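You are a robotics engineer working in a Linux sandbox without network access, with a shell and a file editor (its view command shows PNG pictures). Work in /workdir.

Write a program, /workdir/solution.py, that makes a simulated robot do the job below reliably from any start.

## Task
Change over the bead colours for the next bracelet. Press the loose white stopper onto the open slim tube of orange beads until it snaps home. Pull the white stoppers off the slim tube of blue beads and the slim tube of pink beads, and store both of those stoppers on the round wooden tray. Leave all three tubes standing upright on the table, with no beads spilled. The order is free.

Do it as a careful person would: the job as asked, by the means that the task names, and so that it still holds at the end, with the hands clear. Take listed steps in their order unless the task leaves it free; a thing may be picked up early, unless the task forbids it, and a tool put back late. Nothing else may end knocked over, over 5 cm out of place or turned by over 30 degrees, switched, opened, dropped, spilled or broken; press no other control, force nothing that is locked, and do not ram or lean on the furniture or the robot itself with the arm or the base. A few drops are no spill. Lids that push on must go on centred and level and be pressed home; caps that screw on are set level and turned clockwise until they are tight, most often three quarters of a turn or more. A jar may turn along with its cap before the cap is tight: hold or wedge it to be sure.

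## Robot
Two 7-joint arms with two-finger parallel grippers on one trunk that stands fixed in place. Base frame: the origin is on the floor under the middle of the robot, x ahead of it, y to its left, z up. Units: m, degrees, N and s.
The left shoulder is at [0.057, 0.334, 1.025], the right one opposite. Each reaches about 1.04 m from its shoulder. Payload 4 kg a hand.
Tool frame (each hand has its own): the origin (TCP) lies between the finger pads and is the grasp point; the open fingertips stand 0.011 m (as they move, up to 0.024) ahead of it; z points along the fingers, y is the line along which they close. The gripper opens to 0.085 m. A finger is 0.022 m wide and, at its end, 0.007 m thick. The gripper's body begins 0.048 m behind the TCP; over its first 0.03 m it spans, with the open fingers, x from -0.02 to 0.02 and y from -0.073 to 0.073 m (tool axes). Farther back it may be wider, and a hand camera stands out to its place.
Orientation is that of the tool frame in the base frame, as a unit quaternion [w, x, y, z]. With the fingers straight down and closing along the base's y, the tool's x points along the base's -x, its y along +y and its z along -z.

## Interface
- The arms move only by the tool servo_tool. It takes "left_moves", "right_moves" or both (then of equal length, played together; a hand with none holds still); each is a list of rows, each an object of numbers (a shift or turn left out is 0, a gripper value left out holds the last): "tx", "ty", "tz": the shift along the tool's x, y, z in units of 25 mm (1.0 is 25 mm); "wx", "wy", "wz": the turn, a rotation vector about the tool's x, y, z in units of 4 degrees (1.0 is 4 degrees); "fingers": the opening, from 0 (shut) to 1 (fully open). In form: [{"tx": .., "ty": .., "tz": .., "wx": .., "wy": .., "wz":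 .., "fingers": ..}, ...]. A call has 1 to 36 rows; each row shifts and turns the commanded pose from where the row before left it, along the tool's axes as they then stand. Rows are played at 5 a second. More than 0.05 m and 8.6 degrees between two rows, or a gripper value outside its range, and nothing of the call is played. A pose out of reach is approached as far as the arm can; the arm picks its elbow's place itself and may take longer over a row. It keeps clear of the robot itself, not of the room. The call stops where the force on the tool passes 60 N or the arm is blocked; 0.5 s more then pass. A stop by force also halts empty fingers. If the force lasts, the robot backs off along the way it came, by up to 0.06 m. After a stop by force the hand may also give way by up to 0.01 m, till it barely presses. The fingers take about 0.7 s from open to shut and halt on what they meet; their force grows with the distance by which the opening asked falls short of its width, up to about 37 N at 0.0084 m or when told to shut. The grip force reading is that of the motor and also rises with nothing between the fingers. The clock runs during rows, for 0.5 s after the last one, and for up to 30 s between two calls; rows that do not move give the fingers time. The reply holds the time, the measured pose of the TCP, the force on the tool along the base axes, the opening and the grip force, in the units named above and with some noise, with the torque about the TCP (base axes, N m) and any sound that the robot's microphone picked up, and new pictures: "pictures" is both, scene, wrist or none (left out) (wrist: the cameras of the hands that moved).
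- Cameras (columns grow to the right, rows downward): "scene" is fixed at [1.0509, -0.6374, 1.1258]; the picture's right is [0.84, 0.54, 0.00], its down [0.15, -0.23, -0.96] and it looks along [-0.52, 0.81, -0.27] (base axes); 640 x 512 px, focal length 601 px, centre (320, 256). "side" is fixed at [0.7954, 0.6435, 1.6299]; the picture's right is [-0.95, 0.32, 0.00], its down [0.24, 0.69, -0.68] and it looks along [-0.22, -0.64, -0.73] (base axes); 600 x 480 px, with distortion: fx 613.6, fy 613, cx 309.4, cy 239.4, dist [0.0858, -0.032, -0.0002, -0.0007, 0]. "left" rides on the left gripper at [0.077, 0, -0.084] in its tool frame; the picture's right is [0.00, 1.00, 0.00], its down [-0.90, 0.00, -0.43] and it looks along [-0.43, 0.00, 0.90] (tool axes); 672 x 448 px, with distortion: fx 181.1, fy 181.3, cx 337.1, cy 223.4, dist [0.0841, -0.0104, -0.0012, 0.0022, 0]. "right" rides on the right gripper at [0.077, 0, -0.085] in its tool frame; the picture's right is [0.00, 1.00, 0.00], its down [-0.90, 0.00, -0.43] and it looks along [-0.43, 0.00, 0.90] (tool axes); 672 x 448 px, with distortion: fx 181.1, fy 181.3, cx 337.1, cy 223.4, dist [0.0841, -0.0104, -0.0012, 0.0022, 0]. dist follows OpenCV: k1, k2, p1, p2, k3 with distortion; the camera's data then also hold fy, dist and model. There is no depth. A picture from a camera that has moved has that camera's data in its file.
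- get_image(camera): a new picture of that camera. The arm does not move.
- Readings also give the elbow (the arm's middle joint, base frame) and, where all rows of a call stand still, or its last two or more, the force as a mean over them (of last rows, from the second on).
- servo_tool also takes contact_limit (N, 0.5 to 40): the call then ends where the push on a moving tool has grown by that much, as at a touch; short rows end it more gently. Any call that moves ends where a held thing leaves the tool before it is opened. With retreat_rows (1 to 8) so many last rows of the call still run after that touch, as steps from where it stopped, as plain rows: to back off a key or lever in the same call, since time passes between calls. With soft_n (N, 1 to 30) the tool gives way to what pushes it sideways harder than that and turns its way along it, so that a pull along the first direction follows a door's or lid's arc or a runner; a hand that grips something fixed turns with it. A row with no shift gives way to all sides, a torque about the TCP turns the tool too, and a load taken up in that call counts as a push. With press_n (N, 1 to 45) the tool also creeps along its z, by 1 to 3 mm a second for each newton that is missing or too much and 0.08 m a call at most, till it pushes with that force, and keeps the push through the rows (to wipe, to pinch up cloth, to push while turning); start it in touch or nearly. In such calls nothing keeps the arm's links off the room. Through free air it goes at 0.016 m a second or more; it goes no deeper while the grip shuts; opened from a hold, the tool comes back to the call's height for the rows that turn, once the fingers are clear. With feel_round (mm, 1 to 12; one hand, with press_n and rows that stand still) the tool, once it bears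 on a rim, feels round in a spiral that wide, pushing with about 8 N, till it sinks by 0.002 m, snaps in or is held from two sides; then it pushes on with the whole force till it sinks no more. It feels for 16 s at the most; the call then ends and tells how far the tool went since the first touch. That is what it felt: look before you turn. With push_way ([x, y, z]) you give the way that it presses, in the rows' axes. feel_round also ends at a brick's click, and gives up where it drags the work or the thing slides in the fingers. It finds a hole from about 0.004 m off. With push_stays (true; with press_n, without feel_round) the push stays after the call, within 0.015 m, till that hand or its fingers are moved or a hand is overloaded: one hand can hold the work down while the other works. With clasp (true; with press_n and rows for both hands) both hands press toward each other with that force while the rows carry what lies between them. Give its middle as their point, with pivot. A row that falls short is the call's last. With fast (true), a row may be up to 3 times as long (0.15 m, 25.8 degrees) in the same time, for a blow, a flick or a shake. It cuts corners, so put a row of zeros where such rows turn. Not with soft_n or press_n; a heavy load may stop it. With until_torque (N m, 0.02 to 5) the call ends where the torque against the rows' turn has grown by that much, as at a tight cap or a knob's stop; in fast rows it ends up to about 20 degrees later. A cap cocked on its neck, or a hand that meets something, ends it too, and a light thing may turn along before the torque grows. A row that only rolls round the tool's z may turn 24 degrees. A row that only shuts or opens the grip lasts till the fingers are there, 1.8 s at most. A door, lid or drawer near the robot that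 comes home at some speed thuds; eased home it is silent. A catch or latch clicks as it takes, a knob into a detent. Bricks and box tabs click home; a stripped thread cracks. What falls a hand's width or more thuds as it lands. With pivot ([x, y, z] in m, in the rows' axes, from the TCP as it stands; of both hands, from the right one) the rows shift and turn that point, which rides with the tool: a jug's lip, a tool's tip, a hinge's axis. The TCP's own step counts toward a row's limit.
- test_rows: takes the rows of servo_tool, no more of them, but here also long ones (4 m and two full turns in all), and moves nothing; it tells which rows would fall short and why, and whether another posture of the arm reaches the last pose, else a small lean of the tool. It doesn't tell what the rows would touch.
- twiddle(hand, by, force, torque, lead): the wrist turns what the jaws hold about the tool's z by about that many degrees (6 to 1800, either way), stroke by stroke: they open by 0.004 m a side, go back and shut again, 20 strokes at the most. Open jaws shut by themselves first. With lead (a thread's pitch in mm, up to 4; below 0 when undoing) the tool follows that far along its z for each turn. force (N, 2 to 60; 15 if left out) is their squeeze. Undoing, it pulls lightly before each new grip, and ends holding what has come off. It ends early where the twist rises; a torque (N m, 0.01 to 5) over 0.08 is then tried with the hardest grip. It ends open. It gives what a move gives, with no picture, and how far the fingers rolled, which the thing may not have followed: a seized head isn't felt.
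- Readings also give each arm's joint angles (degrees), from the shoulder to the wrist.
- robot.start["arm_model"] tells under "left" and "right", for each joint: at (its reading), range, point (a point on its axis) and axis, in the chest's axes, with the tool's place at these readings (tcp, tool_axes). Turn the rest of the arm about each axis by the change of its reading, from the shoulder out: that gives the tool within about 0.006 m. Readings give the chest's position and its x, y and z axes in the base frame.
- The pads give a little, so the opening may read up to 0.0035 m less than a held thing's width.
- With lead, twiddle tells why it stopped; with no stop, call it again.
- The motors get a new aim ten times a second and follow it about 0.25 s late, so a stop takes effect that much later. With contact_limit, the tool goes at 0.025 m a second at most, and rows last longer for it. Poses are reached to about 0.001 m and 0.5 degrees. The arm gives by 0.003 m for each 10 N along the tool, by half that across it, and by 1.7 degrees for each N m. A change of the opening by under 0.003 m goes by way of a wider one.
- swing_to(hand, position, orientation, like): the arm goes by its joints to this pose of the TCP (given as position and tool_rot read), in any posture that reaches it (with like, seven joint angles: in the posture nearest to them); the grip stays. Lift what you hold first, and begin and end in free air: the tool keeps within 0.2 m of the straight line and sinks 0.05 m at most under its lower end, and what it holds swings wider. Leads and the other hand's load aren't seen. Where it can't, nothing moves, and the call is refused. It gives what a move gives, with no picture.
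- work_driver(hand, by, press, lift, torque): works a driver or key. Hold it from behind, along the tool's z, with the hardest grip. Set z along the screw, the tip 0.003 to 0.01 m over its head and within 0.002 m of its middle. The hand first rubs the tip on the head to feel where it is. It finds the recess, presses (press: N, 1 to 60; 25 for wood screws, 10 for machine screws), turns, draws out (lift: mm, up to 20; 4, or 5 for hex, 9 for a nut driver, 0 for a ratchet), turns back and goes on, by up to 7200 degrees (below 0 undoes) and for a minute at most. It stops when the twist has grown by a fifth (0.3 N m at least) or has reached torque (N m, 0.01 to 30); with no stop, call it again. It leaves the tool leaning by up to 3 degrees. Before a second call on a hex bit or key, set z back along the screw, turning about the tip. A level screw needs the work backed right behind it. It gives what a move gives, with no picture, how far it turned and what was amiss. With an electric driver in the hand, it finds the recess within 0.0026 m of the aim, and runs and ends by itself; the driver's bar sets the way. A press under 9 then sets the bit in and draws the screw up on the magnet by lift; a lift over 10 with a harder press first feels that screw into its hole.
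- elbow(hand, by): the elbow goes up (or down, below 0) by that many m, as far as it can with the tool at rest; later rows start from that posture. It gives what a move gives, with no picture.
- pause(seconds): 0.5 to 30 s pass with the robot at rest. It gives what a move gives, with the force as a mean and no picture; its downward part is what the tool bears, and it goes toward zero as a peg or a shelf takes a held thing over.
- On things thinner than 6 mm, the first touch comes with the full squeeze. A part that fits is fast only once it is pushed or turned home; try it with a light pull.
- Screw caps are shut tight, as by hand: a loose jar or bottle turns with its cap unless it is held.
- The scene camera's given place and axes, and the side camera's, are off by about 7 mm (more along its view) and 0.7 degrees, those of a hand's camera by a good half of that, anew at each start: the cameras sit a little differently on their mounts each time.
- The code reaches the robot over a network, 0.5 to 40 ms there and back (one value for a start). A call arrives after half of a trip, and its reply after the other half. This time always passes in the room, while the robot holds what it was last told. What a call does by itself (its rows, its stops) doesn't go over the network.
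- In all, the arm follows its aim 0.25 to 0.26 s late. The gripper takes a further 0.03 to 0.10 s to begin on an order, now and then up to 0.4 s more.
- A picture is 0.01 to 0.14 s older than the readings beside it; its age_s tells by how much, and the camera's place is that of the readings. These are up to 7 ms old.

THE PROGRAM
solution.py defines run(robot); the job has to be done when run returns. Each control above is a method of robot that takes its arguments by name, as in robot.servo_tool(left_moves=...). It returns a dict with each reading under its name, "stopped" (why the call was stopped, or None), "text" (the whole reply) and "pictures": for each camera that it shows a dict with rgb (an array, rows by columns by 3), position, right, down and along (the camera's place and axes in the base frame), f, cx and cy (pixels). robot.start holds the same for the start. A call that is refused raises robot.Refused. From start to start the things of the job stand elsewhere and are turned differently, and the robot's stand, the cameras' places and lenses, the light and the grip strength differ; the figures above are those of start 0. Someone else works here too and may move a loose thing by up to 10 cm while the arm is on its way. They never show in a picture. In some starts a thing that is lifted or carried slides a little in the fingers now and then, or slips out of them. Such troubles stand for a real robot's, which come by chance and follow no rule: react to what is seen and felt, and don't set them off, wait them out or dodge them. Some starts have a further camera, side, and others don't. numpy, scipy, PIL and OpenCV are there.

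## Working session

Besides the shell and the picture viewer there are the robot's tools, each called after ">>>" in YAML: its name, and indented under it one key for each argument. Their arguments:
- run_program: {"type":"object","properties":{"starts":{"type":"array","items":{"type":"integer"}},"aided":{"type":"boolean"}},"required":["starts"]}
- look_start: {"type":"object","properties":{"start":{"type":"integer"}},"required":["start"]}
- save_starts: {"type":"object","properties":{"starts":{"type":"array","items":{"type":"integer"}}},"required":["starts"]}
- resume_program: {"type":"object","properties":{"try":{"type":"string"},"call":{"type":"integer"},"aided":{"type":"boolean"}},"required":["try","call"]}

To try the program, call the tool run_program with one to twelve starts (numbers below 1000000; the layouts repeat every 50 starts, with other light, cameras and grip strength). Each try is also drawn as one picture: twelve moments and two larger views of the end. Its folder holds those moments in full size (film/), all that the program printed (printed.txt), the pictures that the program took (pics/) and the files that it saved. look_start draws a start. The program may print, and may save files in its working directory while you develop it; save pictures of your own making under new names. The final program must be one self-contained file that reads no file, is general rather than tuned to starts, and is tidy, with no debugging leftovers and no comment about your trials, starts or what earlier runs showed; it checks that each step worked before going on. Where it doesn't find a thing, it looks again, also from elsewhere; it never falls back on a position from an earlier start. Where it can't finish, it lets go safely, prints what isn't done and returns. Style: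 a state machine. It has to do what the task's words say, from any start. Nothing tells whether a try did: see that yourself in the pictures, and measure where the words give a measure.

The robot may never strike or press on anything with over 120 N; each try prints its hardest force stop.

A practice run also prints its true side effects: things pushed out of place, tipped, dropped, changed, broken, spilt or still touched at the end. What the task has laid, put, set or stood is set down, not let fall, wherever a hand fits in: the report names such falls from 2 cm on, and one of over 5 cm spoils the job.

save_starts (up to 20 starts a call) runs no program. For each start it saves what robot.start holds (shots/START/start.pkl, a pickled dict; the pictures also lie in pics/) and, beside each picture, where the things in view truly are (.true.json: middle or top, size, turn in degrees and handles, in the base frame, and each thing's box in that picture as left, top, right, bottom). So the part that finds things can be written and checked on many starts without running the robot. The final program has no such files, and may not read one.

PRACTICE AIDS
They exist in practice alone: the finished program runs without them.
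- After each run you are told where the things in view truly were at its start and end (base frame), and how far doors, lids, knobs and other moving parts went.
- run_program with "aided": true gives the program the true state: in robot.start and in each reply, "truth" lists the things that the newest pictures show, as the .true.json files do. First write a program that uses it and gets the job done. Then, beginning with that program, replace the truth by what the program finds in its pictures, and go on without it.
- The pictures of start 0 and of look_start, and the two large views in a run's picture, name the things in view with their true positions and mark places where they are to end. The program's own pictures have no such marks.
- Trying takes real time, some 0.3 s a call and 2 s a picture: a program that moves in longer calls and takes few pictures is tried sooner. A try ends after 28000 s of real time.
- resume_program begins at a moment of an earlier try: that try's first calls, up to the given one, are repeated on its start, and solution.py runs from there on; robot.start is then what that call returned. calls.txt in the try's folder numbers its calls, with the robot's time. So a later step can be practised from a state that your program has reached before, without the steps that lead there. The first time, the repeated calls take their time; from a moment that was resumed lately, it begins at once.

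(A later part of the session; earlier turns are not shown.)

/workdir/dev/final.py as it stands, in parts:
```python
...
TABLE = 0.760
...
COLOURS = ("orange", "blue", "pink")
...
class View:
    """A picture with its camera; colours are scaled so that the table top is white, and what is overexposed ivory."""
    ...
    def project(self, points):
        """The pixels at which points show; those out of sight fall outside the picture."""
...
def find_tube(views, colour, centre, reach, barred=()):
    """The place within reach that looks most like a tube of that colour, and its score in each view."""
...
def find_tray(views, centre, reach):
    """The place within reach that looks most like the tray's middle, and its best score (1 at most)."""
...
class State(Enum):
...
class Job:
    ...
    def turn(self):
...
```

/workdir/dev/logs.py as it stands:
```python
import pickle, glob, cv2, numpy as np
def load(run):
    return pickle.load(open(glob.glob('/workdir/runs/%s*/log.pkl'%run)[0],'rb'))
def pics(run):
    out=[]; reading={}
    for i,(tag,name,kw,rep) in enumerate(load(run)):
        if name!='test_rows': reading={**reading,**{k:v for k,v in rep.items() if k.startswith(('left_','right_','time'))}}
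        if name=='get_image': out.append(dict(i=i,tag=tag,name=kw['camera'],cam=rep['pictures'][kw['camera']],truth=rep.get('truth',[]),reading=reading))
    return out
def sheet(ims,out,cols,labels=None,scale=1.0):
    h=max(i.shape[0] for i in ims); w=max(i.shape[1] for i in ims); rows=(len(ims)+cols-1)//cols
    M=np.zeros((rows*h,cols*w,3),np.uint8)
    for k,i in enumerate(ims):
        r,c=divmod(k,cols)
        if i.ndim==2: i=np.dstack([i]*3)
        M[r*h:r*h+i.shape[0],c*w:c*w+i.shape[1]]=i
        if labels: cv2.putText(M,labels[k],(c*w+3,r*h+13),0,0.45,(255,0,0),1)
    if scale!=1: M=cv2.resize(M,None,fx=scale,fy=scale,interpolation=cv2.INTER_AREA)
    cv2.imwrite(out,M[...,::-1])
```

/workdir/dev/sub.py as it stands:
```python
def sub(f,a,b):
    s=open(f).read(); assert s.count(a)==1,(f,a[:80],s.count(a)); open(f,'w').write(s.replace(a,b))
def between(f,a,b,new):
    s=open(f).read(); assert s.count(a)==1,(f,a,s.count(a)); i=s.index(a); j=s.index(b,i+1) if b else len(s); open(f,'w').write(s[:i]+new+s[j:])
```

>>> run_program:
  starts: [215,219,221,224,227,229,230,222,233,235,237,211]

```text
start 215: the program ran to its end; ended at 218 s after 167 calls; force stops 0; side effects: none; picture: runs/028_start215/film.png
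truly, at the start (base frame, m): seed bead tube middle [0.558, -0.249, 0.8], turned 11.0 degrees; seed bead tube middle [0.572, 0.107, 0.8], turned 122.0 degrees; round wooden tray middle [0.834, 0.031, 0.766], turned -150.0 degrees; seed bead tube middle [0.556, 0.173, 0.8], turned -77.0 degrees; bead tube stopper middle [0.556, 0.173, 0.842], turned -77.0 degrees; bead tube stopper middle [0.572, 0.107, 0.842], turned 122.0 degrees; bead tube stopper middle [0.62, -0.12, 0.767], turned -90.0 degrees
truly, at the end (base frame, m): seed bead tube middle [0.558, -0.249, 0.8], turned 10.0 degrees; seed bead tube middle [0.573, 0.108, 0.8], turned 123.0 degrees; round wooden tray middle [0.834, 0.031, 0.766], turned -150.0 degrees; seed bead tube middle [0.557, 0.175, 0.8], turned -77.0 degrees; bead tube stopper middle [0.558, -0.249, 0.842], turned -110.0 degrees; polished cabochon stone middle [0.775, -0.47, 0.765], turned -90.0 degrees; round medallion blank middle [0.77, -0.555, 0.762], turned -90.0 degrees; brass ring middle [0.79, 0.545, 0.762], turned -90.0 degrees; resin pendant middle [0.803, 0.399, 0.763], turned -110.0 degrees; polished cabochon stone middle [0.8, -0.51, 0.765], turned -90.0 degrees; resin pendant middle [0.815, 0.352, 0.763], turned -85.0 degrees; silver bangle middle [0.825, 0.485, 0.763], turned -90.0 degrees; resin pendant middle [0.803, 0.306, 0.763], turned -60.0 degrees; measuring jug middle [0.825, 0.655, 0.832], turned 95.0 degrees; round medallion blank middle [0.815, -0.59, 0.762], turned -90.0 degrees
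truly, parts that move: tool drawer slides from 0 (shut) to 320 (open) mm: 0 at the start, 0 to 0 on the way, 0 at the end; round nose pliers handle turns from 0 (shut) to 13 (open) degrees: -0 at the start, -0 to -0 on the way, -0 at the end
WITHDRAW: stopped in row 3 (left hand): the held thing left the tool; the commanded pose is now the measured one
The job is done.
218.3 wake survey find inspect pick recover survey find inspect inspect turn find inspect pick hold press scout hold pull store scout hold pull store check

start 219: the program ran to its end; ended at 162 s after 119 calls; force stops 0; side effects: none; picture: runs/028_start219/film.png
truly, at the start (base frame, m): seed bead tube middle [0.609, -0.212, 0.8], turned 147.0 degrees; seed bead tube middle [0.635, -0.118, 0.8], turned -168.0 degrees; round wooden tray middle [0.834, 0.081, 0.766], turned -150.0 degrees; seed bead tube middle [0.755, 0.23, 0.8], turned -160.0 degrees; bead tube stopper middle [0.635, -0.118, 0.842], turned -168.0 degrees; bead tube stopper middle [0.62, -0.07, 0.767], turned -90.0 degrees; bead tube stopper middle [0.755, 0.23, 0.842], turned -160.0 degrees; polished cabochon stone middle [0.775, -0.42, 0.765], turned -90.0 degrees
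truly, at the end (base frame, m): seed bead tube middle [0.609, -0.212, 0.8], turned 147.0 degrees; seed bead tube middle [0.636, -0.117, 0.8], turned -168.0 degrees; round wooden tray middle [0.834, 0.081, 0.766], turned -150.0 degrees; seed bead tube middle [0.755, 0.23, 0.8], turned -159.0 degrees; bead tube stopper middle [0.609, -0.212, 0.842], turned -40.0 degrees; polished cabochon stone middle [0.775, -0.42, 0.765], turned -90.0 degrees; round medallion blank middle [0.77, -0.505, 0.762], turned -90.0 degrees; polished cabochon stone middle [0.8, -0.46, 0.765], turned -90.0 degrees; resin pendant middle [0.803, 0.449, 0.763], turned -110.0 degrees; resin pendant middle [0.803, 0.356, 0.763], turned -60.0 degrees; resin pendant middle [0.815, 0.402, 0.763], turned -85.0 degrees; brass ring middle [0.79, 0.595, 0.762], turned -90.0 degrees; round medallion blank middle [0.815, -0.54, 0.762], turned -90.0 degrees; silver bangle middle [0.825, 0.535, 0.763], turned -90.0 degrees
truly, parts that move: tool drawer slides from 0 (shut) to 320 (open) mm: 0 at the start, 0 to 0 on the way, 0 at the end; round nose pliers handle turns from 0 (shut) to 13 (open) degrees: -0 at the start, -0 to -0 on the way, -0 at the end
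The job is done.
162.2 wake survey find inspect pick hold press scout hold pull store scout hold pull store check

start 221: the program ran to its end; ended at 162 s after 122 calls; force stops 0; side effects: none; picture: runs/028_start221/film.png
truly, at the start (base frame, m): seed bead tube middle [0.78, -0.231, 0.8], turned -89.0 degrees; seed bead tube middle [0.617, 0.031, 0.8], turned 99.0 degrees; round wooden tray middle [0.784, -0.019, 0.766], turned -150.0 degrees; seed bead tube middle [0.659, 0.204, 0.8], turned -169.0 degrees; bead tube stopper middle [0.617, 0.031, 0.842], turned 99.0 degrees; bead tube stopper middle [0.659, 0.204, 0.842], turned -169.0 degrees
truly, at the end (base frame, m): seed bead tube middle [0.779, -0.23, 0.8], turned -88.0 degrees; seed bead tube middle [0.617, 0.031, 0.8], turned 97.0 degrees; round wooden tray middle [0.784, -0.019, 0.766], turned -150.0 degrees; seed bead tube middle [0.66, 0.205, 0.8], turned -170.0 degrees; polished cabochon stone middle [0.725, -0.52, 0.765], turned -90.0 degrees; brass ring middle [0.74, 0.495, 0.762], turned -90.0 degrees; round medallion blank middle [0.72, -0.605, 0.762], turned -90.0 degrees; resin pendant middle [0.753, 0.349, 0.763], turned -110.0 degrees; polished cabochon stone middle [0.75, -0.56, 0.765], turned -90.0 degrees; measuring jug middle [0.775, 0.605, 0.832], turned 95.0 degrees; silver bangle middle [0.775, 0.435, 0.763], turned -90.0 degrees; resin pendant middle [0.765, 0.302, 0.763], turned -85.0 degrees; bead tube stopper middle [0.779, -0.23, 0.842], turned -80.0 degrees; resin pendant middle [0.753, 0.256, 0.763], turned -60.0 degrees; round medallion blank middle [0.765, -0.64, 0.762], turned -90.0 degrees
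truly, parts that move: tool drawer slides from 0 (shut) to 320 (open) mm: 0 at the start, 0 to 0 on the way, 0 at the end; round nose pliers handle turns from 0 (shut) to 13 (open) degrees: -0 at the start, -0 to -0 on the way, -0 at the end; spinner switch turns from -20 (shut) to 20 (open) degrees: -20 at the start, -20 to -20 on the way, -20 at the end
The job is done.
162.1 wake survey find inspect pick hold press scout hold pull store scout hold pull store check

start 224: the program ran to its end; ended at 159 s after 121 calls; force stops 0; side effects: none; picture: runs/028_start224/film.png
truly, at the start (base frame, m): seed bead tube middle [0.686, -0.389, 0.8], turned -81.0 degrees; seed bead tube middle [0.662, -0.226, 0.8], turned -83.0 degrees; round wooden tray middle [0.834, 0.031, 0.766], turned -150.0 degrees; seed bead tube middle [0.746, 0.289, 0.8], turned 89.0 degrees; bead tube stopper middle [0.746, 0.289, 0.842], turned 89.0 degrees; bead tube stopper middle [0.62, -0.12, 0.767], turned -90.0 degrees
truly, at the end (base frame, m): seed bead tube middle [0.684, -0.388, 0.8], turned -82.0 degrees; seed bead tube middle [0.662, -0.226, 0.8], turned -83.0 degrees; round wooden tray middle [0.834, 0.031, 0.766], turned -150.0 degrees; seed bead tube middle [0.746, 0.29, 0.8], turned 90.0 degrees; bead tube stopper middle [0.684, -0.388, 0.842], turned -90.0 degrees; polished cabochon stone middle [0.775, -0.47, 0.765], turned -90.0 degrees; round medallion blank middle [0.77, -0.555, 0.762], turned -90.0 degrees; brass ring middle [0.79, 0.545, 0.762], turned -90.0 degrees; resin pendant middle [0.803, 0.399, 0.763], turned -110.0 degrees; polished cabochon stone middle [0.8, -0.51, 0.765], turned -90.0 degrees; resin pendant middle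 [0.815, 0.352, 0.763], turned -85.0 degrees; silver bangle middle [0.825, 0.485, 0.763], turned -90.0 degrees; resin pendant middle [0.803, 0.306, 0.763], turned -60.0 degrees; measuring jug middle [0.825, 0.655, 0.832], turned 95.0 degrees; round medallion blank middle [0.815, -0.59, 0.762], turned -90.0 degrees
truly, parts that move: tool drawer slides from 0 (shut) to 320 (open) mm: 0 at the start, 0 to 0 on the way, 0 at the end; kitchen scale tare button slides from 0 (shut) to 2 (open) mm: -0 at the start, -0 to -0 on the way, -0 at the end; round nose pliers handle turns from 0 (shut) to 13 (open) degrees: -0 at the start, -0 to -0 on the way, -0 at the end; spinner switch turns from -20 (shut) to 20 (open) degrees: -20 at the start, -20 to -20 on the way, -20 at the end
The job is done.
158.8 wake survey find inspect pick hold press scout hold pull store scout hold pull store check

start 227: the program ran to its end; ended at 160 s after 116 calls; force stops 0; side effects: none; picture: runs/028_start227/film.png
truly, at the start (base frame, m): seed bead tube middle [0.64, -0.257, 0.8], turned -178.0 degrees; seed bead tube middle [0.498, -0.143, 0.8], turned -101.0 degrees; round wooden tray middle [0.834, 0.081, 0.766], turned -150.0 degrees; seed bead tube middle [0.613, 0.207, 0.8], turned 55.0 degrees; bead tube stopper middle [0.613, 0.207, 0.842], turned 55.0 degrees; bead tube stopper middle [0.498, -0.143, 0.842], turned -101.0 degrees; bead tube stopper middle [0.62, -0.07, 0.767], turned -90.0 degrees
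truly, at the end (base frame, m): seed bead tube middle [0.64, -0.258, 0.8], turned -177.0 degrees; seed bead tube middle [0.499, -0.143, 0.8], turned -100.0 degrees; round wooden tray middle [0.834, 0.081, 0.766], turned -150.0 degrees; seed bead tube middle [0.614, 0.208, 0.8], turned 55.0 degrees; bead tube stopper middle [0.64, -0.258, 0.842], turned -100.0 degrees; round medallion blank middle [0.77, -0.505, 0.762], turned -90.0 degrees; polished cabochon stone middle [0.775, -0.42, 0.765], turned -90.0 degrees; resin pendant middle [0.803, 0.449, 0.763], turned -110.0 degrees; polished cabochon stone middle [0.8, -0.46, 0.765], turned -90.0 degrees; resin pendant middle [0.803, 0.356, 0.763], turned -60.0 degrees; resin pendant middle [0.815, 0.402, 0.763], turned -85.0 degrees; brass ring middle [0.79, 0.595, 0.762], turned -90.0 degrees; round medallion blank middle [0.815, -0.54, 0.762], turned -90.0 degrees; silver bangle middle [0.825, 0.535, 0.763], turned -90.0 degrees
truly, parts that move: tool drawer slides from 0 (shut) to 320 (open) mm: 0 at the start, 0 to 0 on the way, 0 at the end; round nose pliers handle turns from 0 (shut) to 13 (open) degrees: -0 at the start, -0 to -0 on the way, -0 at the end; spinner switch turns from -20 (shut) to 20 (open) degrees: -20 at the start, -20 to -20 on the way, -20 at the end
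The job is done.
159.7 wake survey find inspect pick hold press scout hold pull store scout hold pull store check

start 229: the program ran to its end; ended at 181 s after 136 calls; force stops 0; side effects: none; picture: runs/028_start229/film.png
truly, at the start (base frame, m): seed bead tube middle [0.72, -0.198, 0.8], turned -16.0 degrees; seed bead tube middle [0.493, 0.062, 0.8], turned -74.0 degrees; round wooden tray middle [0.784, 0.031, 0.766], turned -150.0 degrees; seed bead tube middle [0.577, 0.326, 0.8], turned -180.0 degrees; bead tube stopper middle [0.577, 0.326, 0.842], turned -180.0 degrees; bead tube stopper middle [0.493, 0.062, 0.842], turned -74.0 degrees; resin pendant middle [0.753, 0.306, 0.763], turned -60.0 degrees
truly, at the end (base frame, m): seed bead tube middle [0.722, -0.198, 0.8], turned -16.0 degrees; seed bead tube middle [0.494, 0.062, 0.8], turned -75.0 degrees; round wooden tray middle [0.784, 0.031, 0.766], turned -150.0 degrees; seed bead tube middle [0.579, 0.326, 0.8], turned 180.0 degrees; polished cabochon stone middle [0.725, -0.47, 0.765], turned -90.0 degrees; round medallion blank middle [0.72, -0.555, 0.762], turned -90.0 degrees; polished cabochon stone middle [0.75, -0.51, 0.765], turned -90.0 degrees; resin pendant middle [0.753, 0.399, 0.763], turned -110.0 degrees; brass ring middle [0.74, 0.545, 0.762], turned -90.0 degrees; silver bangle middle [0.775, 0.485, 0.763], turned -90.0 degrees; resin pendant middle [0.765, 0.352, 0.763], turned -85.0 degrees; bead tube stopper middle [0.722, -0.198, 0.842], turned -101.0 degrees; resin pendant middle [0.753, 0.306, 0.763], turned -60.0 degrees; round medallion blank middle [0.765, -0.59, 0.762], turned -90.0 degrees; measuring jug middle [0.775, 0.655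, 0.832], turned 95.0 degrees
truly, parts that move: tool drawer slides from 0 (shut) to 320 (open) mm: 0 at the start, 0 to 0 on the way, 0 at the end; round nose pliers handle turns from 0 (shut) to 13 (open) degrees: -0 at the start, -0 to -0 on the way, -0 at the end; spinner switch turns from -20 (shut) to 20 (open) degrees: -20 at the start, -20 to -20 on the way, -20 at the end
The job is done.
180.6 wake survey find inspect pick hold press scout hold pull store scout hold pull store check

start 230: the program ran to its end; ended at 204 s after 140 calls; force stops 0; side effects: none; picture: runs/028_start230/film.png
truly, at the start (base frame, m): seed bead tube middle [0.536, 0.004, 0.8], turned -179.0 degrees; seed bead tube middle [0.744, -0.043, 0.8], turned -169.0 degrees; round wooden tray middle [0.784, 0.081, 0.766], turned -150.0 degrees; seed bead tube middle [0.582, 0.17, 0.8], turned 61.0 degrees; bead tube stopper middle [0.582, 0.17, 0.842], turned 61.0 degrees; long beading needle middle [0.751, 0.064, 0.826], turned -153.0 degrees; long beading needle middle [0.752, 0.064, 0.826], turned -153.0 degrees; long beading needle middle [0.755, 0.062, 0.827], turned -153.0 degrees; glue tube cap middle [0.728, 0.091, 0.77], turned -48.0 degrees; small glue tube middle [0.757, 0.116, 0.771], turned -48.0 degrees; glue tube cap middle [0.745, 0.085, 0.77], turned -48.0 degrees; small flowered vase middle [0.749, 0.053, 0.789], turned -150.0 degrees; bead tube stopper middle [0.57, -0.07, 0.767], turned -90.0 degrees; small glue tube middle [0.773, 0.11, 0.769], turned -48.0 degrees; bead tube stopper middle [0.744, -0.043, 0.842], turned -169.0 degrees; resin pendant middle [0.753, 0.356, 0.763], turned -60.0 degrees
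truly, at the end (base frame, m): seed bead tube middle [0.535, 0.004, 0.8], turned -178.0 degrees; seed bead tube middle [0.721, -0.051, 0.8], turned -168.0 degrees; round wooden tray middle [0.784, 0.081, 0.766], turned -150.0 degrees; seed bead tube middle [0.582, 0.171, 0.8], turned 61.0 degrees; polished cabochon stone middle [0.725, -0.42, 0.765], turned -90.0 degrees; round medallion blank middle [0.72, -0.505, 0.762], turned -90.0 degrees; resin pendant middle [0.753, 0.449, 0.763], turned -110.0 degrees; polished cabochon stone middle [0.75, -0.46, 0.765], turned -90.0 degrees; resin pendant middle [0.753, 0.356, 0.763], turned -60.0 degrees; resin pendant middle [0.765, 0.402, 0.763], turned -85.0 degrees; round medallion blank middle [0.765, -0.54, 0.762], turned -90.0 degrees; kitchen scale tare button middle [0.729, -0.725, 0.779], slid to -0.0 (shut 0.0, open 0.002)
truly, parts that move: tool drawer slides from 0 (shut) to 320 (open) mm: 0 at the start, 0 to 0 on the way, 0 at the end; round nose pliers handle turns from 0 (shut) to 13 (open) degrees: -0 at the start, -0 to -0 on the way, -0 at the end; kitchen scale tare button slides from 0 (shut) to 2 (open) mm: -0 at the start, -0 to -0 on the way, -0 at the end
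The job is done.
204.4 wake survey find inspect pick hold press scout shift survey scout hold pull store scout hold pull store check

start 222: the program ran to its end; ended at 184 s after 141 calls; force stops 0; side effects: none; picture: runs/028_start222/film.png
truly, at the start (base frame, m): seed bead tube middle [0.658, -0.232, 0.8], turned 5.0 degrees; seed bead tube middle [0.726, 0.024, 0.8], turned 13.0 degrees; round wooden tray middle [0.884, 0.031, 0.766], turned -150.0 degrees; seed bead tube middle [0.707, 0.292, 0.8], turned 122.0 degrees; bead tube stopper middle [0.67, -0.12, 0.767], turned -90.0 degrees; bead tube stopper middle [0.726, 0.024, 0.842], turned 13.0 degrees; bead tube stopper middle [0.707, 0.292, 0.842], turned 122.0 degrees; long beading needle middle [0.851, 0.014, 0.826], turned -153.0 degrees; long beading needle middle [0.852, 0.013, 0.827], turned -152.0 degrees; long beading needle middle [0.852, 0.014, 0.826], turned -153.0 degrees; long beading needle middle [0.855, 0.012, 0.827], turned -153.0 degrees
truly, at the end (base frame, m): seed bead tube middle [0.656, -0.231, 0.8], turned 3.0 degrees; seed bead tube middle [0.726, 0.026, 0.8], turned 14.0 degrees; round wooden tray middle [0.884, 0.031, 0.766], turned -150.0 degrees; seed bead tube middle [0.707, 0.293, 0.8], turned 123.0 degrees; bead tube stopper middle [0.656, -0.231, 0.842], turned -105.0 degrees; polished cabochon stone middle [0.825, -0.47, 0.765], turned -90.0 degrees; round medallion blank middle [0.82, -0.555, 0.762], turned -90.0 degrees
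truly, parts that move: tool drawer slides from 0 (shut) to 320 (open) mm: 0 at the start, 0 to 0 on the way, 0 at the end; round nose pliers handle turns from 0 (shut) to 13 (open) degrees: -0 at the start, -0 to -0 on the way, -0 at the end; spinner switch turns from -20 (shut) to 20 (open) degrees: -20 at the start, -20 to -20 on the way, -20 at the end
WITHDRAW: stopped in row 6 (left hand): the held thing left the tool; the commanded pose is now the measured one
The job is done.
184.3 wake survey find inspect pick recover survey find inspect pick hold press scout hold pull store scout hold pull store check

start 233: the program ran to its end; ended at 163 s after 119 calls; force stops 0; side effects: none; picture: runs/028_start233/film.png
truly, at the start (base frame, m): seed bead tube middle [0.559, -0.256, 0.8], turned -23.0 degrees; seed bead tube middle [0.721, -0.171, 0.8], turned 13.0 degrees; round wooden tray middle [0.884, 0.031, 0.766], turned -150.0 degrees; seed bead tube middle [0.576, 0.018, 0.8], turned -100.0 degrees; bead tube stopper middle [0.576, 0.018, 0.842], turned -100.0 degrees; bead tube stopper middle [0.721, -0.171, 0.842], turned 13.0 degrees
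truly, at the end (base frame, m): seed bead tube middle [0.56, -0.257, 0.8], turned -23.0 degrees; seed bead tube middle [0.722, -0.171, 0.8], turned 13.0 degrees; round wooden tray middle [0.884, 0.031, 0.766], turned -150.0 degrees; seed bead tube middle [0.576, 0.019, 0.8], turned -100.0 degrees; bead tube stopper middle [0.56, -0.257, 0.842], turned -120.0 degrees; polished cabochon stone middle [0.825, -0.47, 0.765], turned -90.0 degrees; round medallion blank middle [0.82, -0.555, 0.762], turned -90.0 degrees
truly, parts that move: tool drawer slides from 0 (shut) to 320 (open) mm: 0 at the start, 0 to 0 on the way, 0 at the end; round nose pliers handle turns from 0 (shut) to 13 (open) degrees: -0 at the start, -0 to -0 on the way, -0 at the end; spinner switch turns from -20 (shut) to 20 (open) degrees: -20 at the start, -20 to -20 on the way, -20 at the end
The job is done.
162.7 wake survey find inspect pick hold press scout hold pull store scout hold pull store check

start 235: the program ran to its end; ended at 165 s after 122 calls; force stops 0; side effects: none; picture: runs/028_start235/film.png
truly, at the start (base frame, m): seed bead tube middle [0.574, -0.274, 0.8], turned 62.0 degrees; seed bead tube middle [0.524, -0.072, 0.8], turned -169.0 degrees; round wooden tray middle [0.834, 0.031, 0.766], turned -150.0 degrees; seed bead tube middle [0.729, 0.171, 0.8], turned -14.0 degrees; bead tube stopper middle [0.729, 0.171, 0.842], turned -14.0 degrees; bead tube stopper middle [0.524, -0.072, 0.842], turned -169.0 degrees; long beading needle middle [0.802, 0.014, 0.826], turned -153.0 degrees; glue tube cap middle [0.778, 0.041, 0.77], turned -48.0 degrees; small glue tube middle [0.807, 0.066, 0.771], turned -48.0 degrees; glue tube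 cap middle [0.795, 0.035, 0.77], turned -48.0 degrees; bead tube stopper middle [0.62, -0.12, 0.767], turned -90.0 degrees; resin pendant middle [0.803, 0.306, 0.763], turned -60.0 degrees; small flowered vase middle [0.799, 0.003, 0.789], turned -150.0 degrees; small glue tube middle [0.823, 0.06, 0.769], turned -48.0 degrees; round nose pliers handle middle [0.858, 0.221, 0.764], turned to -0.0 degrees (shut 0.0, open 13.0); resin pendant middle [0.815, 0.352, 0.763], turned -85.0 degrees
truly, at the end (base frame, m): seed bead tube middle [0.574, -0.274, 0.8], turned 62.0 degrees; seed bead tube middle [0.526, -0.073, 0.8], turned -169.0 degrees; round wooden tray middle [0.834, 0.031, 0.766], turned -150.0 degrees; seed bead tube middle [0.73, 0.171, 0.8], turned -14.0 degrees; bead tube stopper middle [0.574, -0.274, 0.842], turned -51.0 degrees; polished cabochon stone middle [0.775, -0.47, 0.765], turned -90.0 degrees; round medallion blank middle [0.77, -0.555, 0.762], turned -90.0 degrees; resin pendant middle [0.803, 0.399, 0.763], turned -110.0 degrees; brass ring middle [0.79, 0.545, 0.762], turned -90.0 degrees; polished cabochon stone middle [0.8, -0.51, 0.765], turned -90.0 degrees; resin pendant middle [0.815, 0.352, 0.763], turned -85.0 degrees; silver bangle middle [0.825, 0.485, 0.763], turned -90.0 degrees; resin pendant middle [0.803, 0.306, 0.763], turned -60.0 degrees; tool drawer middle [0.689, 0.32, 0.641], slid to 0.0 (shut 0.0, open 0.32); measuring jug middle [0.825, 0.655, 0.832], turned 95.0 degrees; round medallion blank middle [0.815, -0.59, 0.762], turned -90.0 degrees
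truly, parts that move: round nose pliers handle turns from 0 (shut) to 13 (open) degrees: -0 at the start, -0 to -0 on the way, -0 at the end; tool drawer slides from 0 (shut) to 320 (open) mm: 0 at the start, 0 to 0 on the way, 0 at the end; spinner switch turns from -20 (shut) to 20 (open) degrees: -20 at the start, -20 to -20 on the way, -20 at the end
The job is done.
164.8 wake survey find inspect pick hold press scout hold pull store scout hold pull store check

start 237: the program ran to its end; ended at 170 s after 118 calls; force stops 0; side effects: none; picture: runs/028_start237/film.png
truly, at the start (base frame, m): seed bead tube middle [0.647, -0.164, 0.8], turned -133.0 degrees; seed bead tube middle [0.536, -0.218, 0.8], turned 2.0 degrees; round wooden tray middle [0.834, 0.031, 0.766], turned -150.0 degrees; seed bead tube middle [0.778, 0.209, 0.8], turned 121.0 degrees; bead tube stopper middle [0.536, -0.218, 0.842], turned 2.0 degrees; bead tube stopper middle [0.62, -0.12, 0.767], turned -90.0 degrees; bead tube stopper middle [0.778, 0.209, 0.842], turned 121.0 degrees
truly, at the end (base frame, m): seed bead tube middle [0.647, -0.164, 0.8], turned -134.0 degrees; seed bead tube middle [0.536, -0.218, 0.8], turned 2.0 degrees; round wooden tray middle [0.834, 0.031, 0.766], turned -150.0 degrees; seed bead tube middle [0.779, 0.209, 0.8], turned 121.0 degrees; bead tube stopper middle [0.647, -0.164, 0.842], turned -71.0 degrees; polished cabochon stone middle [0.775, -0.47, 0.765], turned -90.0 degrees; round medallion blank middle [0.77, -0.555, 0.762], turned -90.0 degrees; polished cabochon stone middle [0.8, -0.51, 0.765], turned -90.0 degrees; resin pendant middle [0.803, 0.399, 0.763], turned -110.0 degrees; brass ring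 middle [0.79, 0.545, 0.762], turned -90.0 degrees; resin pendant middle [0.815, 0.352, 0.763], turned -85.0 degrees; silver bangle middle [0.825, 0.485, 0.763], turned -90.0 degrees; resin pendant middle [0.803, 0.306, 0.763], turned -60.0 degrees; round medallion blank middle [0.815, -0.59, 0.762], turned -90.0 degrees; measuring jug middle [0.825, 0.655, 0.832], turned 95.0 degrees
truly, parts that move: tool drawer slides from 0 (shut) to 320 (open) mm: 0 at the start, 0 to 0 on the way, 0 at the end; round nose pliers handle turns from 0 (shut) to 13 (open) degrees: -0 at the start, -0 to -0 on the way, -0 at the end; spinner switch turns from -20 (shut) to 20 (open) degrees: -20 at the start, -20 to -20 on the way, -20 at the end
The job is done.
170.4 wake survey find inspect pick hold press scout hold pull store scout hold pull store check

start 211: the program ran to its end; ended at 154 s after 121 calls; force stops 0; side effects: none; picture: runs/028_start211/film.png
truly, at the start (base frame, m): seed bead tube middle [0.621, -0.156, 0.8], turned -6.0 degrees; seed bead tube middle [0.736, -0.116, 0.8], turned 55.0 degrees; round wooden tray middle [0.834, 0.031, 0.766], turned -150.0 degrees; seed bead tube middle [0.603, 0.023, 0.8], turned -81.0 degrees; bead tube stopper middle [0.603, 0.023, 0.842], turned -81.0 degrees; bead tube stopper middle [0.62, -0.12, 0.767], turned -90.0 degrees; bead tube stopper middle [0.736, -0.116, 0.842], turned 55.0 degrees
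truly, at the end (base frame, m): seed bead tube middle [0.621, -0.156, 0.8], turned -6.0 degrees; seed bead tube middle [0.737, -0.116, 0.8], turned 56.0 degrees; round wooden tray middle [0.834, 0.031, 0.766], turned -150.0 degrees; seed bead tube middle [0.605, 0.023, 0.8], turned -80.0 degrees; bead tube stopper middle [0.621, -0.156, 0.842], turned -50.0 degrees; polished cabochon stone middle [0.775, -0.47, 0.765], turned -90.0 degrees; round medallion blank middle [0.77, -0.555, 0.762], turned -90.0 degrees; brass ring middle [0.79, 0.545, 0.762], turned -90.0 degrees; resin pendant middle [0.803, 0.399, 0.763], turned -110.0 degrees; polished cabochon stone middle [0.8, -0.51, 0.765], turned -90.0 degrees; resin pendant middle [0.815, 0.352, 0.763], turned -85.0 degrees; silver bangle middle [0.825, 0.485, 0.763], turned -90.0 degrees; resin pendant middle [0.803, 0.306, 0.763], turned -60.0 degrees; tool drawer middle [0.689, 0.32, 0.641], slid to 0.0 (shut 0.0, open 0.32); measuring jug middle [0.825, 0.655, 0.832], turned 95.0 degrees; round medallion blank middle [0.815, -0.59, 0.762], turned -90.0 degrees
truly, parts that move: tool drawer slides from 0 (shut) to 320 (open) mm: 0 at the start, 0 to 0 on the way, 0 at the end; round nose pliers handle turns from 0 (shut) to 13 (open) degrees: -0 at the start, -0 to -0 on the way, -0 at the end
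The job is done.
153.8 wake survey find inspect pick hold press scout hold pull store scout hold pull store check
```

```bash
cd /workdir/dev; export OMP_NUM_THREADS=1; cat ../runs/028_start211/pics/$(ls ../runs/028_start211/pics | grep json | tail -1); ls ../runs/028_start211/film; cat > audit2.py <<'E'
import sys,glob,json
from logs import sheet
from final import *
def load(f):
    j=json.load(open(f[:-3]+'json')); j=j.get('camera',j) if isinstance(j.get('camera'),dict) else j
    p={k:(np.array(v) if isinstance(v,list) else v) for k,v in j.items()}; p['rgb']=cv2.imread(f)[...,::-1].copy(); return p
def crop(p,point,half,size=(170,170)):
    v=View(p); c=v.project(np.array(point)); n=max(int(half*181/((np.array(point)-v.position)@v.turn[:,2])),6)
    return cv2.resize(cv2.getRectSubPix(p['rgb'],(2*n,2*n),tuple(map(float,c))),size,interpolation=cv2.INTER_CUBIC)
T=[];L=[]
for d in sorted(glob.glob('/workdir/runs/%s_*'%sys.argv[1])):
    F=sorted(f for f in glob.glob(d+'/pics/*.png') if '/000_' not in f); P=[load(f) for f in F[-8:]]
    last,sv=P[-1],P[-3:-1]; V=[View(p) for p in sv]
    tubes={c:find_tube(V,c,np.array([.72,0]),.56)[0] for c in COLOURS}; tray=find_tray(V,np.array([.72,0]),.5)[0]
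    T+=[crop(P[-4],[*tray,TABLE],.08),crop(last,[*tubes['orange'],.81],.055)]; L+=[d.split('start')[1],'orange']
    for c in('blue','pink'):
        T.append(crop(min(sv,key=lambda p:np.linalg.norm(p['position'][:2]-tubes[c])),[*tubes[c],.805],.06)); L.append(c)
sheet(T,'m1.png',8,L)
E
python audit2.py 028
```

```text
{"position": [0.5292, -0.2713, 1.0456], "right": [0.7636, -0.6456, 0.0005], "down": [-0.4913, -0.5817, -0.6482], "along": [0.4188, 0.4947, -0.7614], "f": 181.1, "cx": 337.1, "cy": 223.4, "fy": 181.3, "dist": [0.0841, -0.0104, -0.0012, 0.0022, 0], "model": "radial", "age_s": 0.028}00_0s.png
01_14s.png
02_34s.png
03_46s.png
04_58s.png
05_70s.png
06_86s.png
07_98s.png
08_111s.png
09_123s.png
10_146s.png
11_154s.png
```

View /workdir/dev/m1.png

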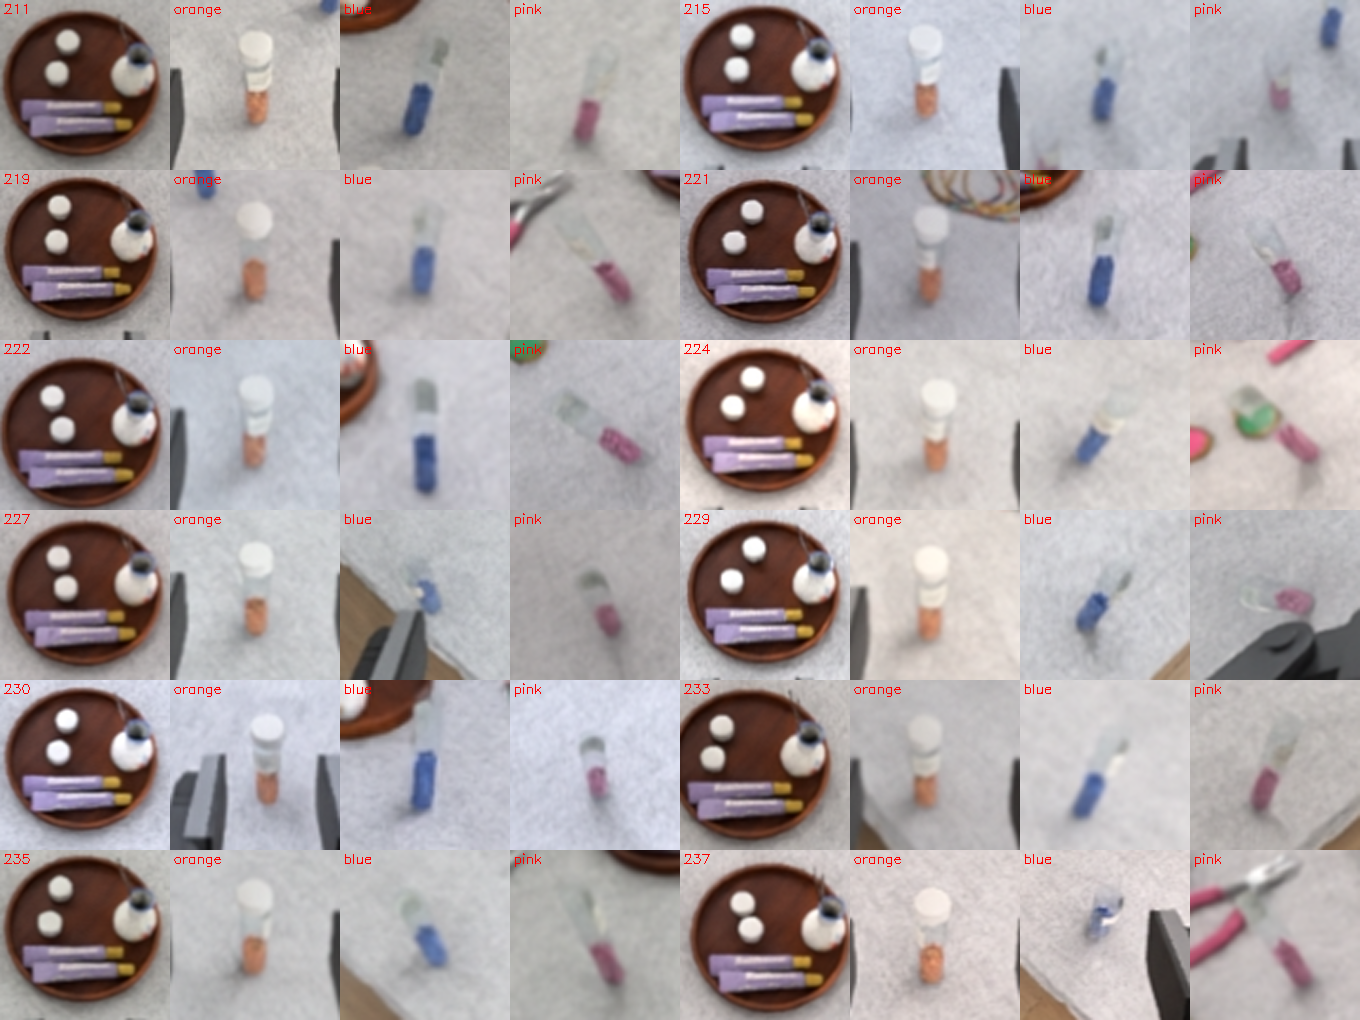

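```bash
cd /workdir/dev; export OMP_NUM_THREADS=1; cat t_rand.py | head -70; timeout 560 python t_rand.py 77 150 2>&1 | tail -15
```

```text
import json,time,sys
exec(open('/workdir/dev/final.py').read())
np.set_printoptions(precision=3,suppress=True,linewidth=200)
L=list(json.load(open('/workdir/dev/layouts.json')).values())
REL={c:np.array([np.array(l['tubes'][c[0]])-l['tray'][:2] for l in L]) for c in COLOURS}
LO=np.array([-.214,-.151])
dd=lambda a,b:np.linalg.norm(a-b,axis=-1).min()
print('spacing',[round(dd(REL[a],REL[b]),3) for a,b in itertools.combinations(COLOURS,2)],[round(dd(REL[c],LO),3) for c in COLOURS],[round(dd(REL[c],0),3) for c in COLOURS])
class R(Rig):
    def __init__(s): s.pose=dict(OUTLOOKS[0]); s.edge=0; s.w=.04
    def width(s,h): return s.w if h=="left" else .04
rng=np.random.default_rng(int(sys.argv[1])); bad=shifts=0
for k in range(int(sys.argv[2])):
    while 1:
        rel={c:REL[c][rng.integers(40)]+rng.normal(0,.015,2) for c in COLOURS}; P=np.array([*rel.values(),LO])
        D=np.linalg.norm(P[:,None]-P,axis=-1)+np.eye(4)
        if D[:3,:3].min()>.055 and D.min()>.04 and np.linalg.norm(P,axis=1).min()>.105 and P[:,0].max()<.025 and P[:,0].min()>-.345: break
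    job=Job.__new__(Job); sc=job.scene=Scene(); sc.tray=np.array([.834,.031])+rng.choice([-.05,0,.05],2); sc.vase=sc.tray+[-.03,-.028]; sc.tubes={c:sc.tray+rel[c] for c in COLOURS}; sc.loose=sc.tray+LO
    sc.edge=sc.tray[0]-.36; sc.covered=cKDTree(np.vstack([grid_round(sc.tray,.07,.005),[[sc.edge,y] for y in np.arange(-.7,.7,.005)],[[sc.tray[0]+.06,y] for y in np.arange(-.7,.7,.005)]]))
    sc.on_tray=np.array([sc.tray+np.array(a)+(np.array(b)-a)*t+e*np.array([-.66,.75]) for a,b in (((-.058,.008),(.004,.062)),((-.041,.002),(.02,.056))) for t in np.linspace(0,1,15) for e in (-.005,0,.005)])
    job.todo=list(COLOURS); job.where={"orange":Where.TABLE,"blue":Where.TUBE,"pink":Where.TUBE}; job.rounds=job.strikes=job.dead_ends=0; job.grip=job.berth=None; job.tugs=TUGS; job.misses=[]; job.evidence=np.eye(len(RESTS))[0]
    start=dict(sc.tubes); r=R(); out=[]; fail=False
    def go(g):
        global fail
        g={h:g.get(h,ASIDE[h]) for h in HANDS}; r.w=.02 if job.grip else .04; p=next(r.routes(g),None)
        if p is None: out.append('NOROUTE %s -> %s gap %.3f'%(r.pose,g,gap_between_arms({h:g[h][None] for h in g})))
        r.pose.update(g)
    for _ in range(40):
        s=job.choose()
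        if s is State.CHECK: break
        c=job.colour if job.todo else None
        if s is State.SHIFT: sc.tubes[job.move.colour]=job.move.goal; out.append('shift'); shifts+=1
        elif s is State.INSPECT:
            g=job.grasp; go({g.hand:grasp_lanes(g,sc.loose)[0][0]})
            if g.z>TABLE+LOW_GRIP: out.append('DRAG'); sc.loose=sc.loose+best_drag(sc,sc.loose); continue
            job.grip=Grip(g.hand,g.pick,.02,g.pick in PINCH_LEANS,None); job.where[c]=Where.HAND; sc.loose=None
        elif s is State.LAY_DOWN:
            w=best_resting_lane(sc,job.grip.hand,job.grip.lean); out.append('lay')
            if w is None: out.append('NOSPOT'); break
            go({job.grip.hand:w[0]}); job.grip=None; job.where[c]=Where.TABLE; sc.loose=w[2,:2]+axes(w[2])[:2]@[-.006,0,.0185]
        elif s is State.HOLD:
            ln=stance_lanes(job.stance,sc.tubes[c]); go({h:ln[h][0] for h in HANDS})
            if c=='orange': job.grip=None; job.where[c]=Where.HOME
            else: job.grip=Grip(UPPER,job.stance.pinch[1],.02,True,None); job.where[c]=Where.HAND
        elif s is State.SCOUT:
            go({UPPER:np.array([*(sc.tray-0.135*unit(-50.0)[:2]),HOVER_Z,-50.,42.])}); job.look_at_tray=lambda:0
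            if not (k%10==0 or np.linalg.norm(P[:3],axis=1).min()<.16): job.berth=Berth(None,0); continue
            try: s=job.scout()
            except Setback: out.append('NOTRAY'); break
            if s is State.SHIFT: sc.tubes[job.move.colour]=job.move.goal; out.append('TRAYSHIFT'); shifts+=1
        elif s is State.STORE:
            w=job.berth.lane; job.berth=None
            if w is not None: go({UPPER:w[0]}); sc.on_tray=np.vstack([sc.on_tray,grid_round(w[2,:2]+axes(w[2])[:2]@[-.006,0,.0185],.009,.003)])
            job.grip=None; job.where[c]=Where.HOME
        elif s is State.FIND: out.append('FIND'); break
    if any(w is not Where.HOME for w in job.where.values()): bad+=1; out.append('FAIL')
    if set(out)-{'shift','lay'} or len(out)>3: print(k,out,sc.tray,start,flush=True)
print('bad',bad,'shifts',shifts)
spacing [np.float64(0.079), np.float64(0.058), np.float64(0.068)] [np.float64(0.036), np.float64(0.05), np.float64(0.057)] [np.float64(0.13), np.float64(0.124), np.float64(0.129)]
Traceback (most recent call last):
  File "/workdir/dev/t_rand.py", line 48, in <module>
    try: s=job.scout()
           ~~~~~~~~~^^
  File "<string>", line 1283, in scout
TypeError: object of type 'int' has no len()
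```

```bash
cd /workdir/dev; export OMP_NUM_THREADS=1; sed -i 's/job.look_at_tray=lambda:0/job.look_at_tray=lambda:[]/' t_rand.py; timeout 570 python t_rand.py 77 170 2>&1 | tail -15 | cut -c1-330
```

```text
spacing [np.float64(0.079), np.float64(0.058), np.float64(0.068)] [np.float64(0.036), np.float64(0.05), np.float64(0.057)] [np.float64(0.13), np.float64(0.124), np.float64(0.129)]
104 ['lay', 'lay', 'lay', 'lay', 'lay', 'lay', 'lay', 'lay', 'lay', 'lay', 'lay', 'lay', 'lay', 'lay', 'lay', 'lay', 'lay', 'lay', 'lay', 'lay', 'FAIL'] [0.834 0.081] {'orange': array([ 0.549, -0.007]), 'blue': array([ 0.51 , -0.143]), 'pink': array([0.604, 0.098])}
bad 1 shifts 38
```

```bash
cd /workdir/dev; export OMP_NUM_THREADS=1; python - <<'E'
s=open('t_rand.py').read()
s=s.replace("    start=dict(sc.tubes)","    if k!=104: continue\n    start=dict(sc.tubes)").replace("        if s is State.CHECK: break\n","        if s is State.CHECK: break\n        if _<9: print(s,sc.loose,getattr(job,'stance',0),getattr(job,'grasp',0),job.grip)\n")
open('t_tmp.py','w').write(s)
E
python t_tmp.py 77 105 | sed 's/np.float64//g' | cut -c1-260
```

```text
spacing [(0.079), (0.058), (0.068)] [(0.036), (0.05), (0.057)] [(0.13), (0.124), (0.129)]
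State.INSPECT [ 0.62 -0.07] Stance(hold=((10.0), 70.0), pinch=((-100.0), 45.0)) Grasp(hand='right', heading=(60.0), pick=30.0, put=30.0, z=0.762) None
State.LAY_DOWN None Stance(hold=((10.0), 70.0), pinch=((-100.0), 45.0)) Grasp(hand='right', heading=(60.0), pick=30.0, put=30.0, z=0.762) Grip(hand='right', lean=30.0, width=0.02, level=False, head=None)
State.INSPECT [0.654 0.01 ] Stance(hold=((10.0), 70.0), pinch=((-100.0), 45.0)) Grasp(hand='right', heading=(80.0), pick=55.0, put=55.0, z=0.762) None
State.LAY_DOWN None Stance(hold=((10.0), 70.0), pinch=((-100.0), 45.0)) Grasp(hand='right', heading=(80.0), pick=55.0, put=55.0, z=0.762) Grip(hand='right', lean=55.0, width=0.02, level=True, head=None)
State.INSPECT [0.654 0.01 ] Stance(hold=((10.0), 70.0), pinch=((-100.0), 45.0)) Grasp(hand='right', heading=(80.0), pick=55.0, put=55.0, z=0.762) None
State.LAY_DOWN None Stance(hold=((10.0), 70.0), pinch=((-100.0), 45.0)) Grasp(hand='right', heading=(80.0), pick=55.0, put=55.0, z=0.762) Grip(hand='right', lean=55.0, width=0.02, level=True, head=None)
State.INSPECT [0.654 0.01 ] Stance(hold=((10.0), 70.0), pinch=((-100.0), 45.0)) Grasp(hand='right', heading=(80.0), pick=55.0, put=55.0, z=0.762) None
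State.LAY_DOWN None Stance(hold=((10.0), 70.0), pinch=((-100.0), 45.0)) Grasp(hand='right', heading=(80.0), pick=55.0, put=55.0, z=0.762) Grip(hand='right', lean=55.0, width=0.02, level=True, head=None)
State.INSPECT [0.654 0.01 ] Stance(hold=((10.0), 70.0), pinch=((-100.0), 45.0)) Grasp(hand='right', heading=(80.0), pick=55.0, put=55.0, z=0.762) None
104 ['lay', 'lay', 'lay', 'lay', 'lay', 'lay', 'lay', 'lay', 'lay', 'lay', 'lay', 'lay', 'lay', 'lay', 'lay', 'lay', 'lay', 'lay', 'lay', 'lay', 'FAIL'] [0.834 0.081] {'orange': array([ 0.549, -0.007]), 'blue': array([ 0.51 , -0.143]), 'pink': array([0.604, 0.
bad 1 shifts 0
```

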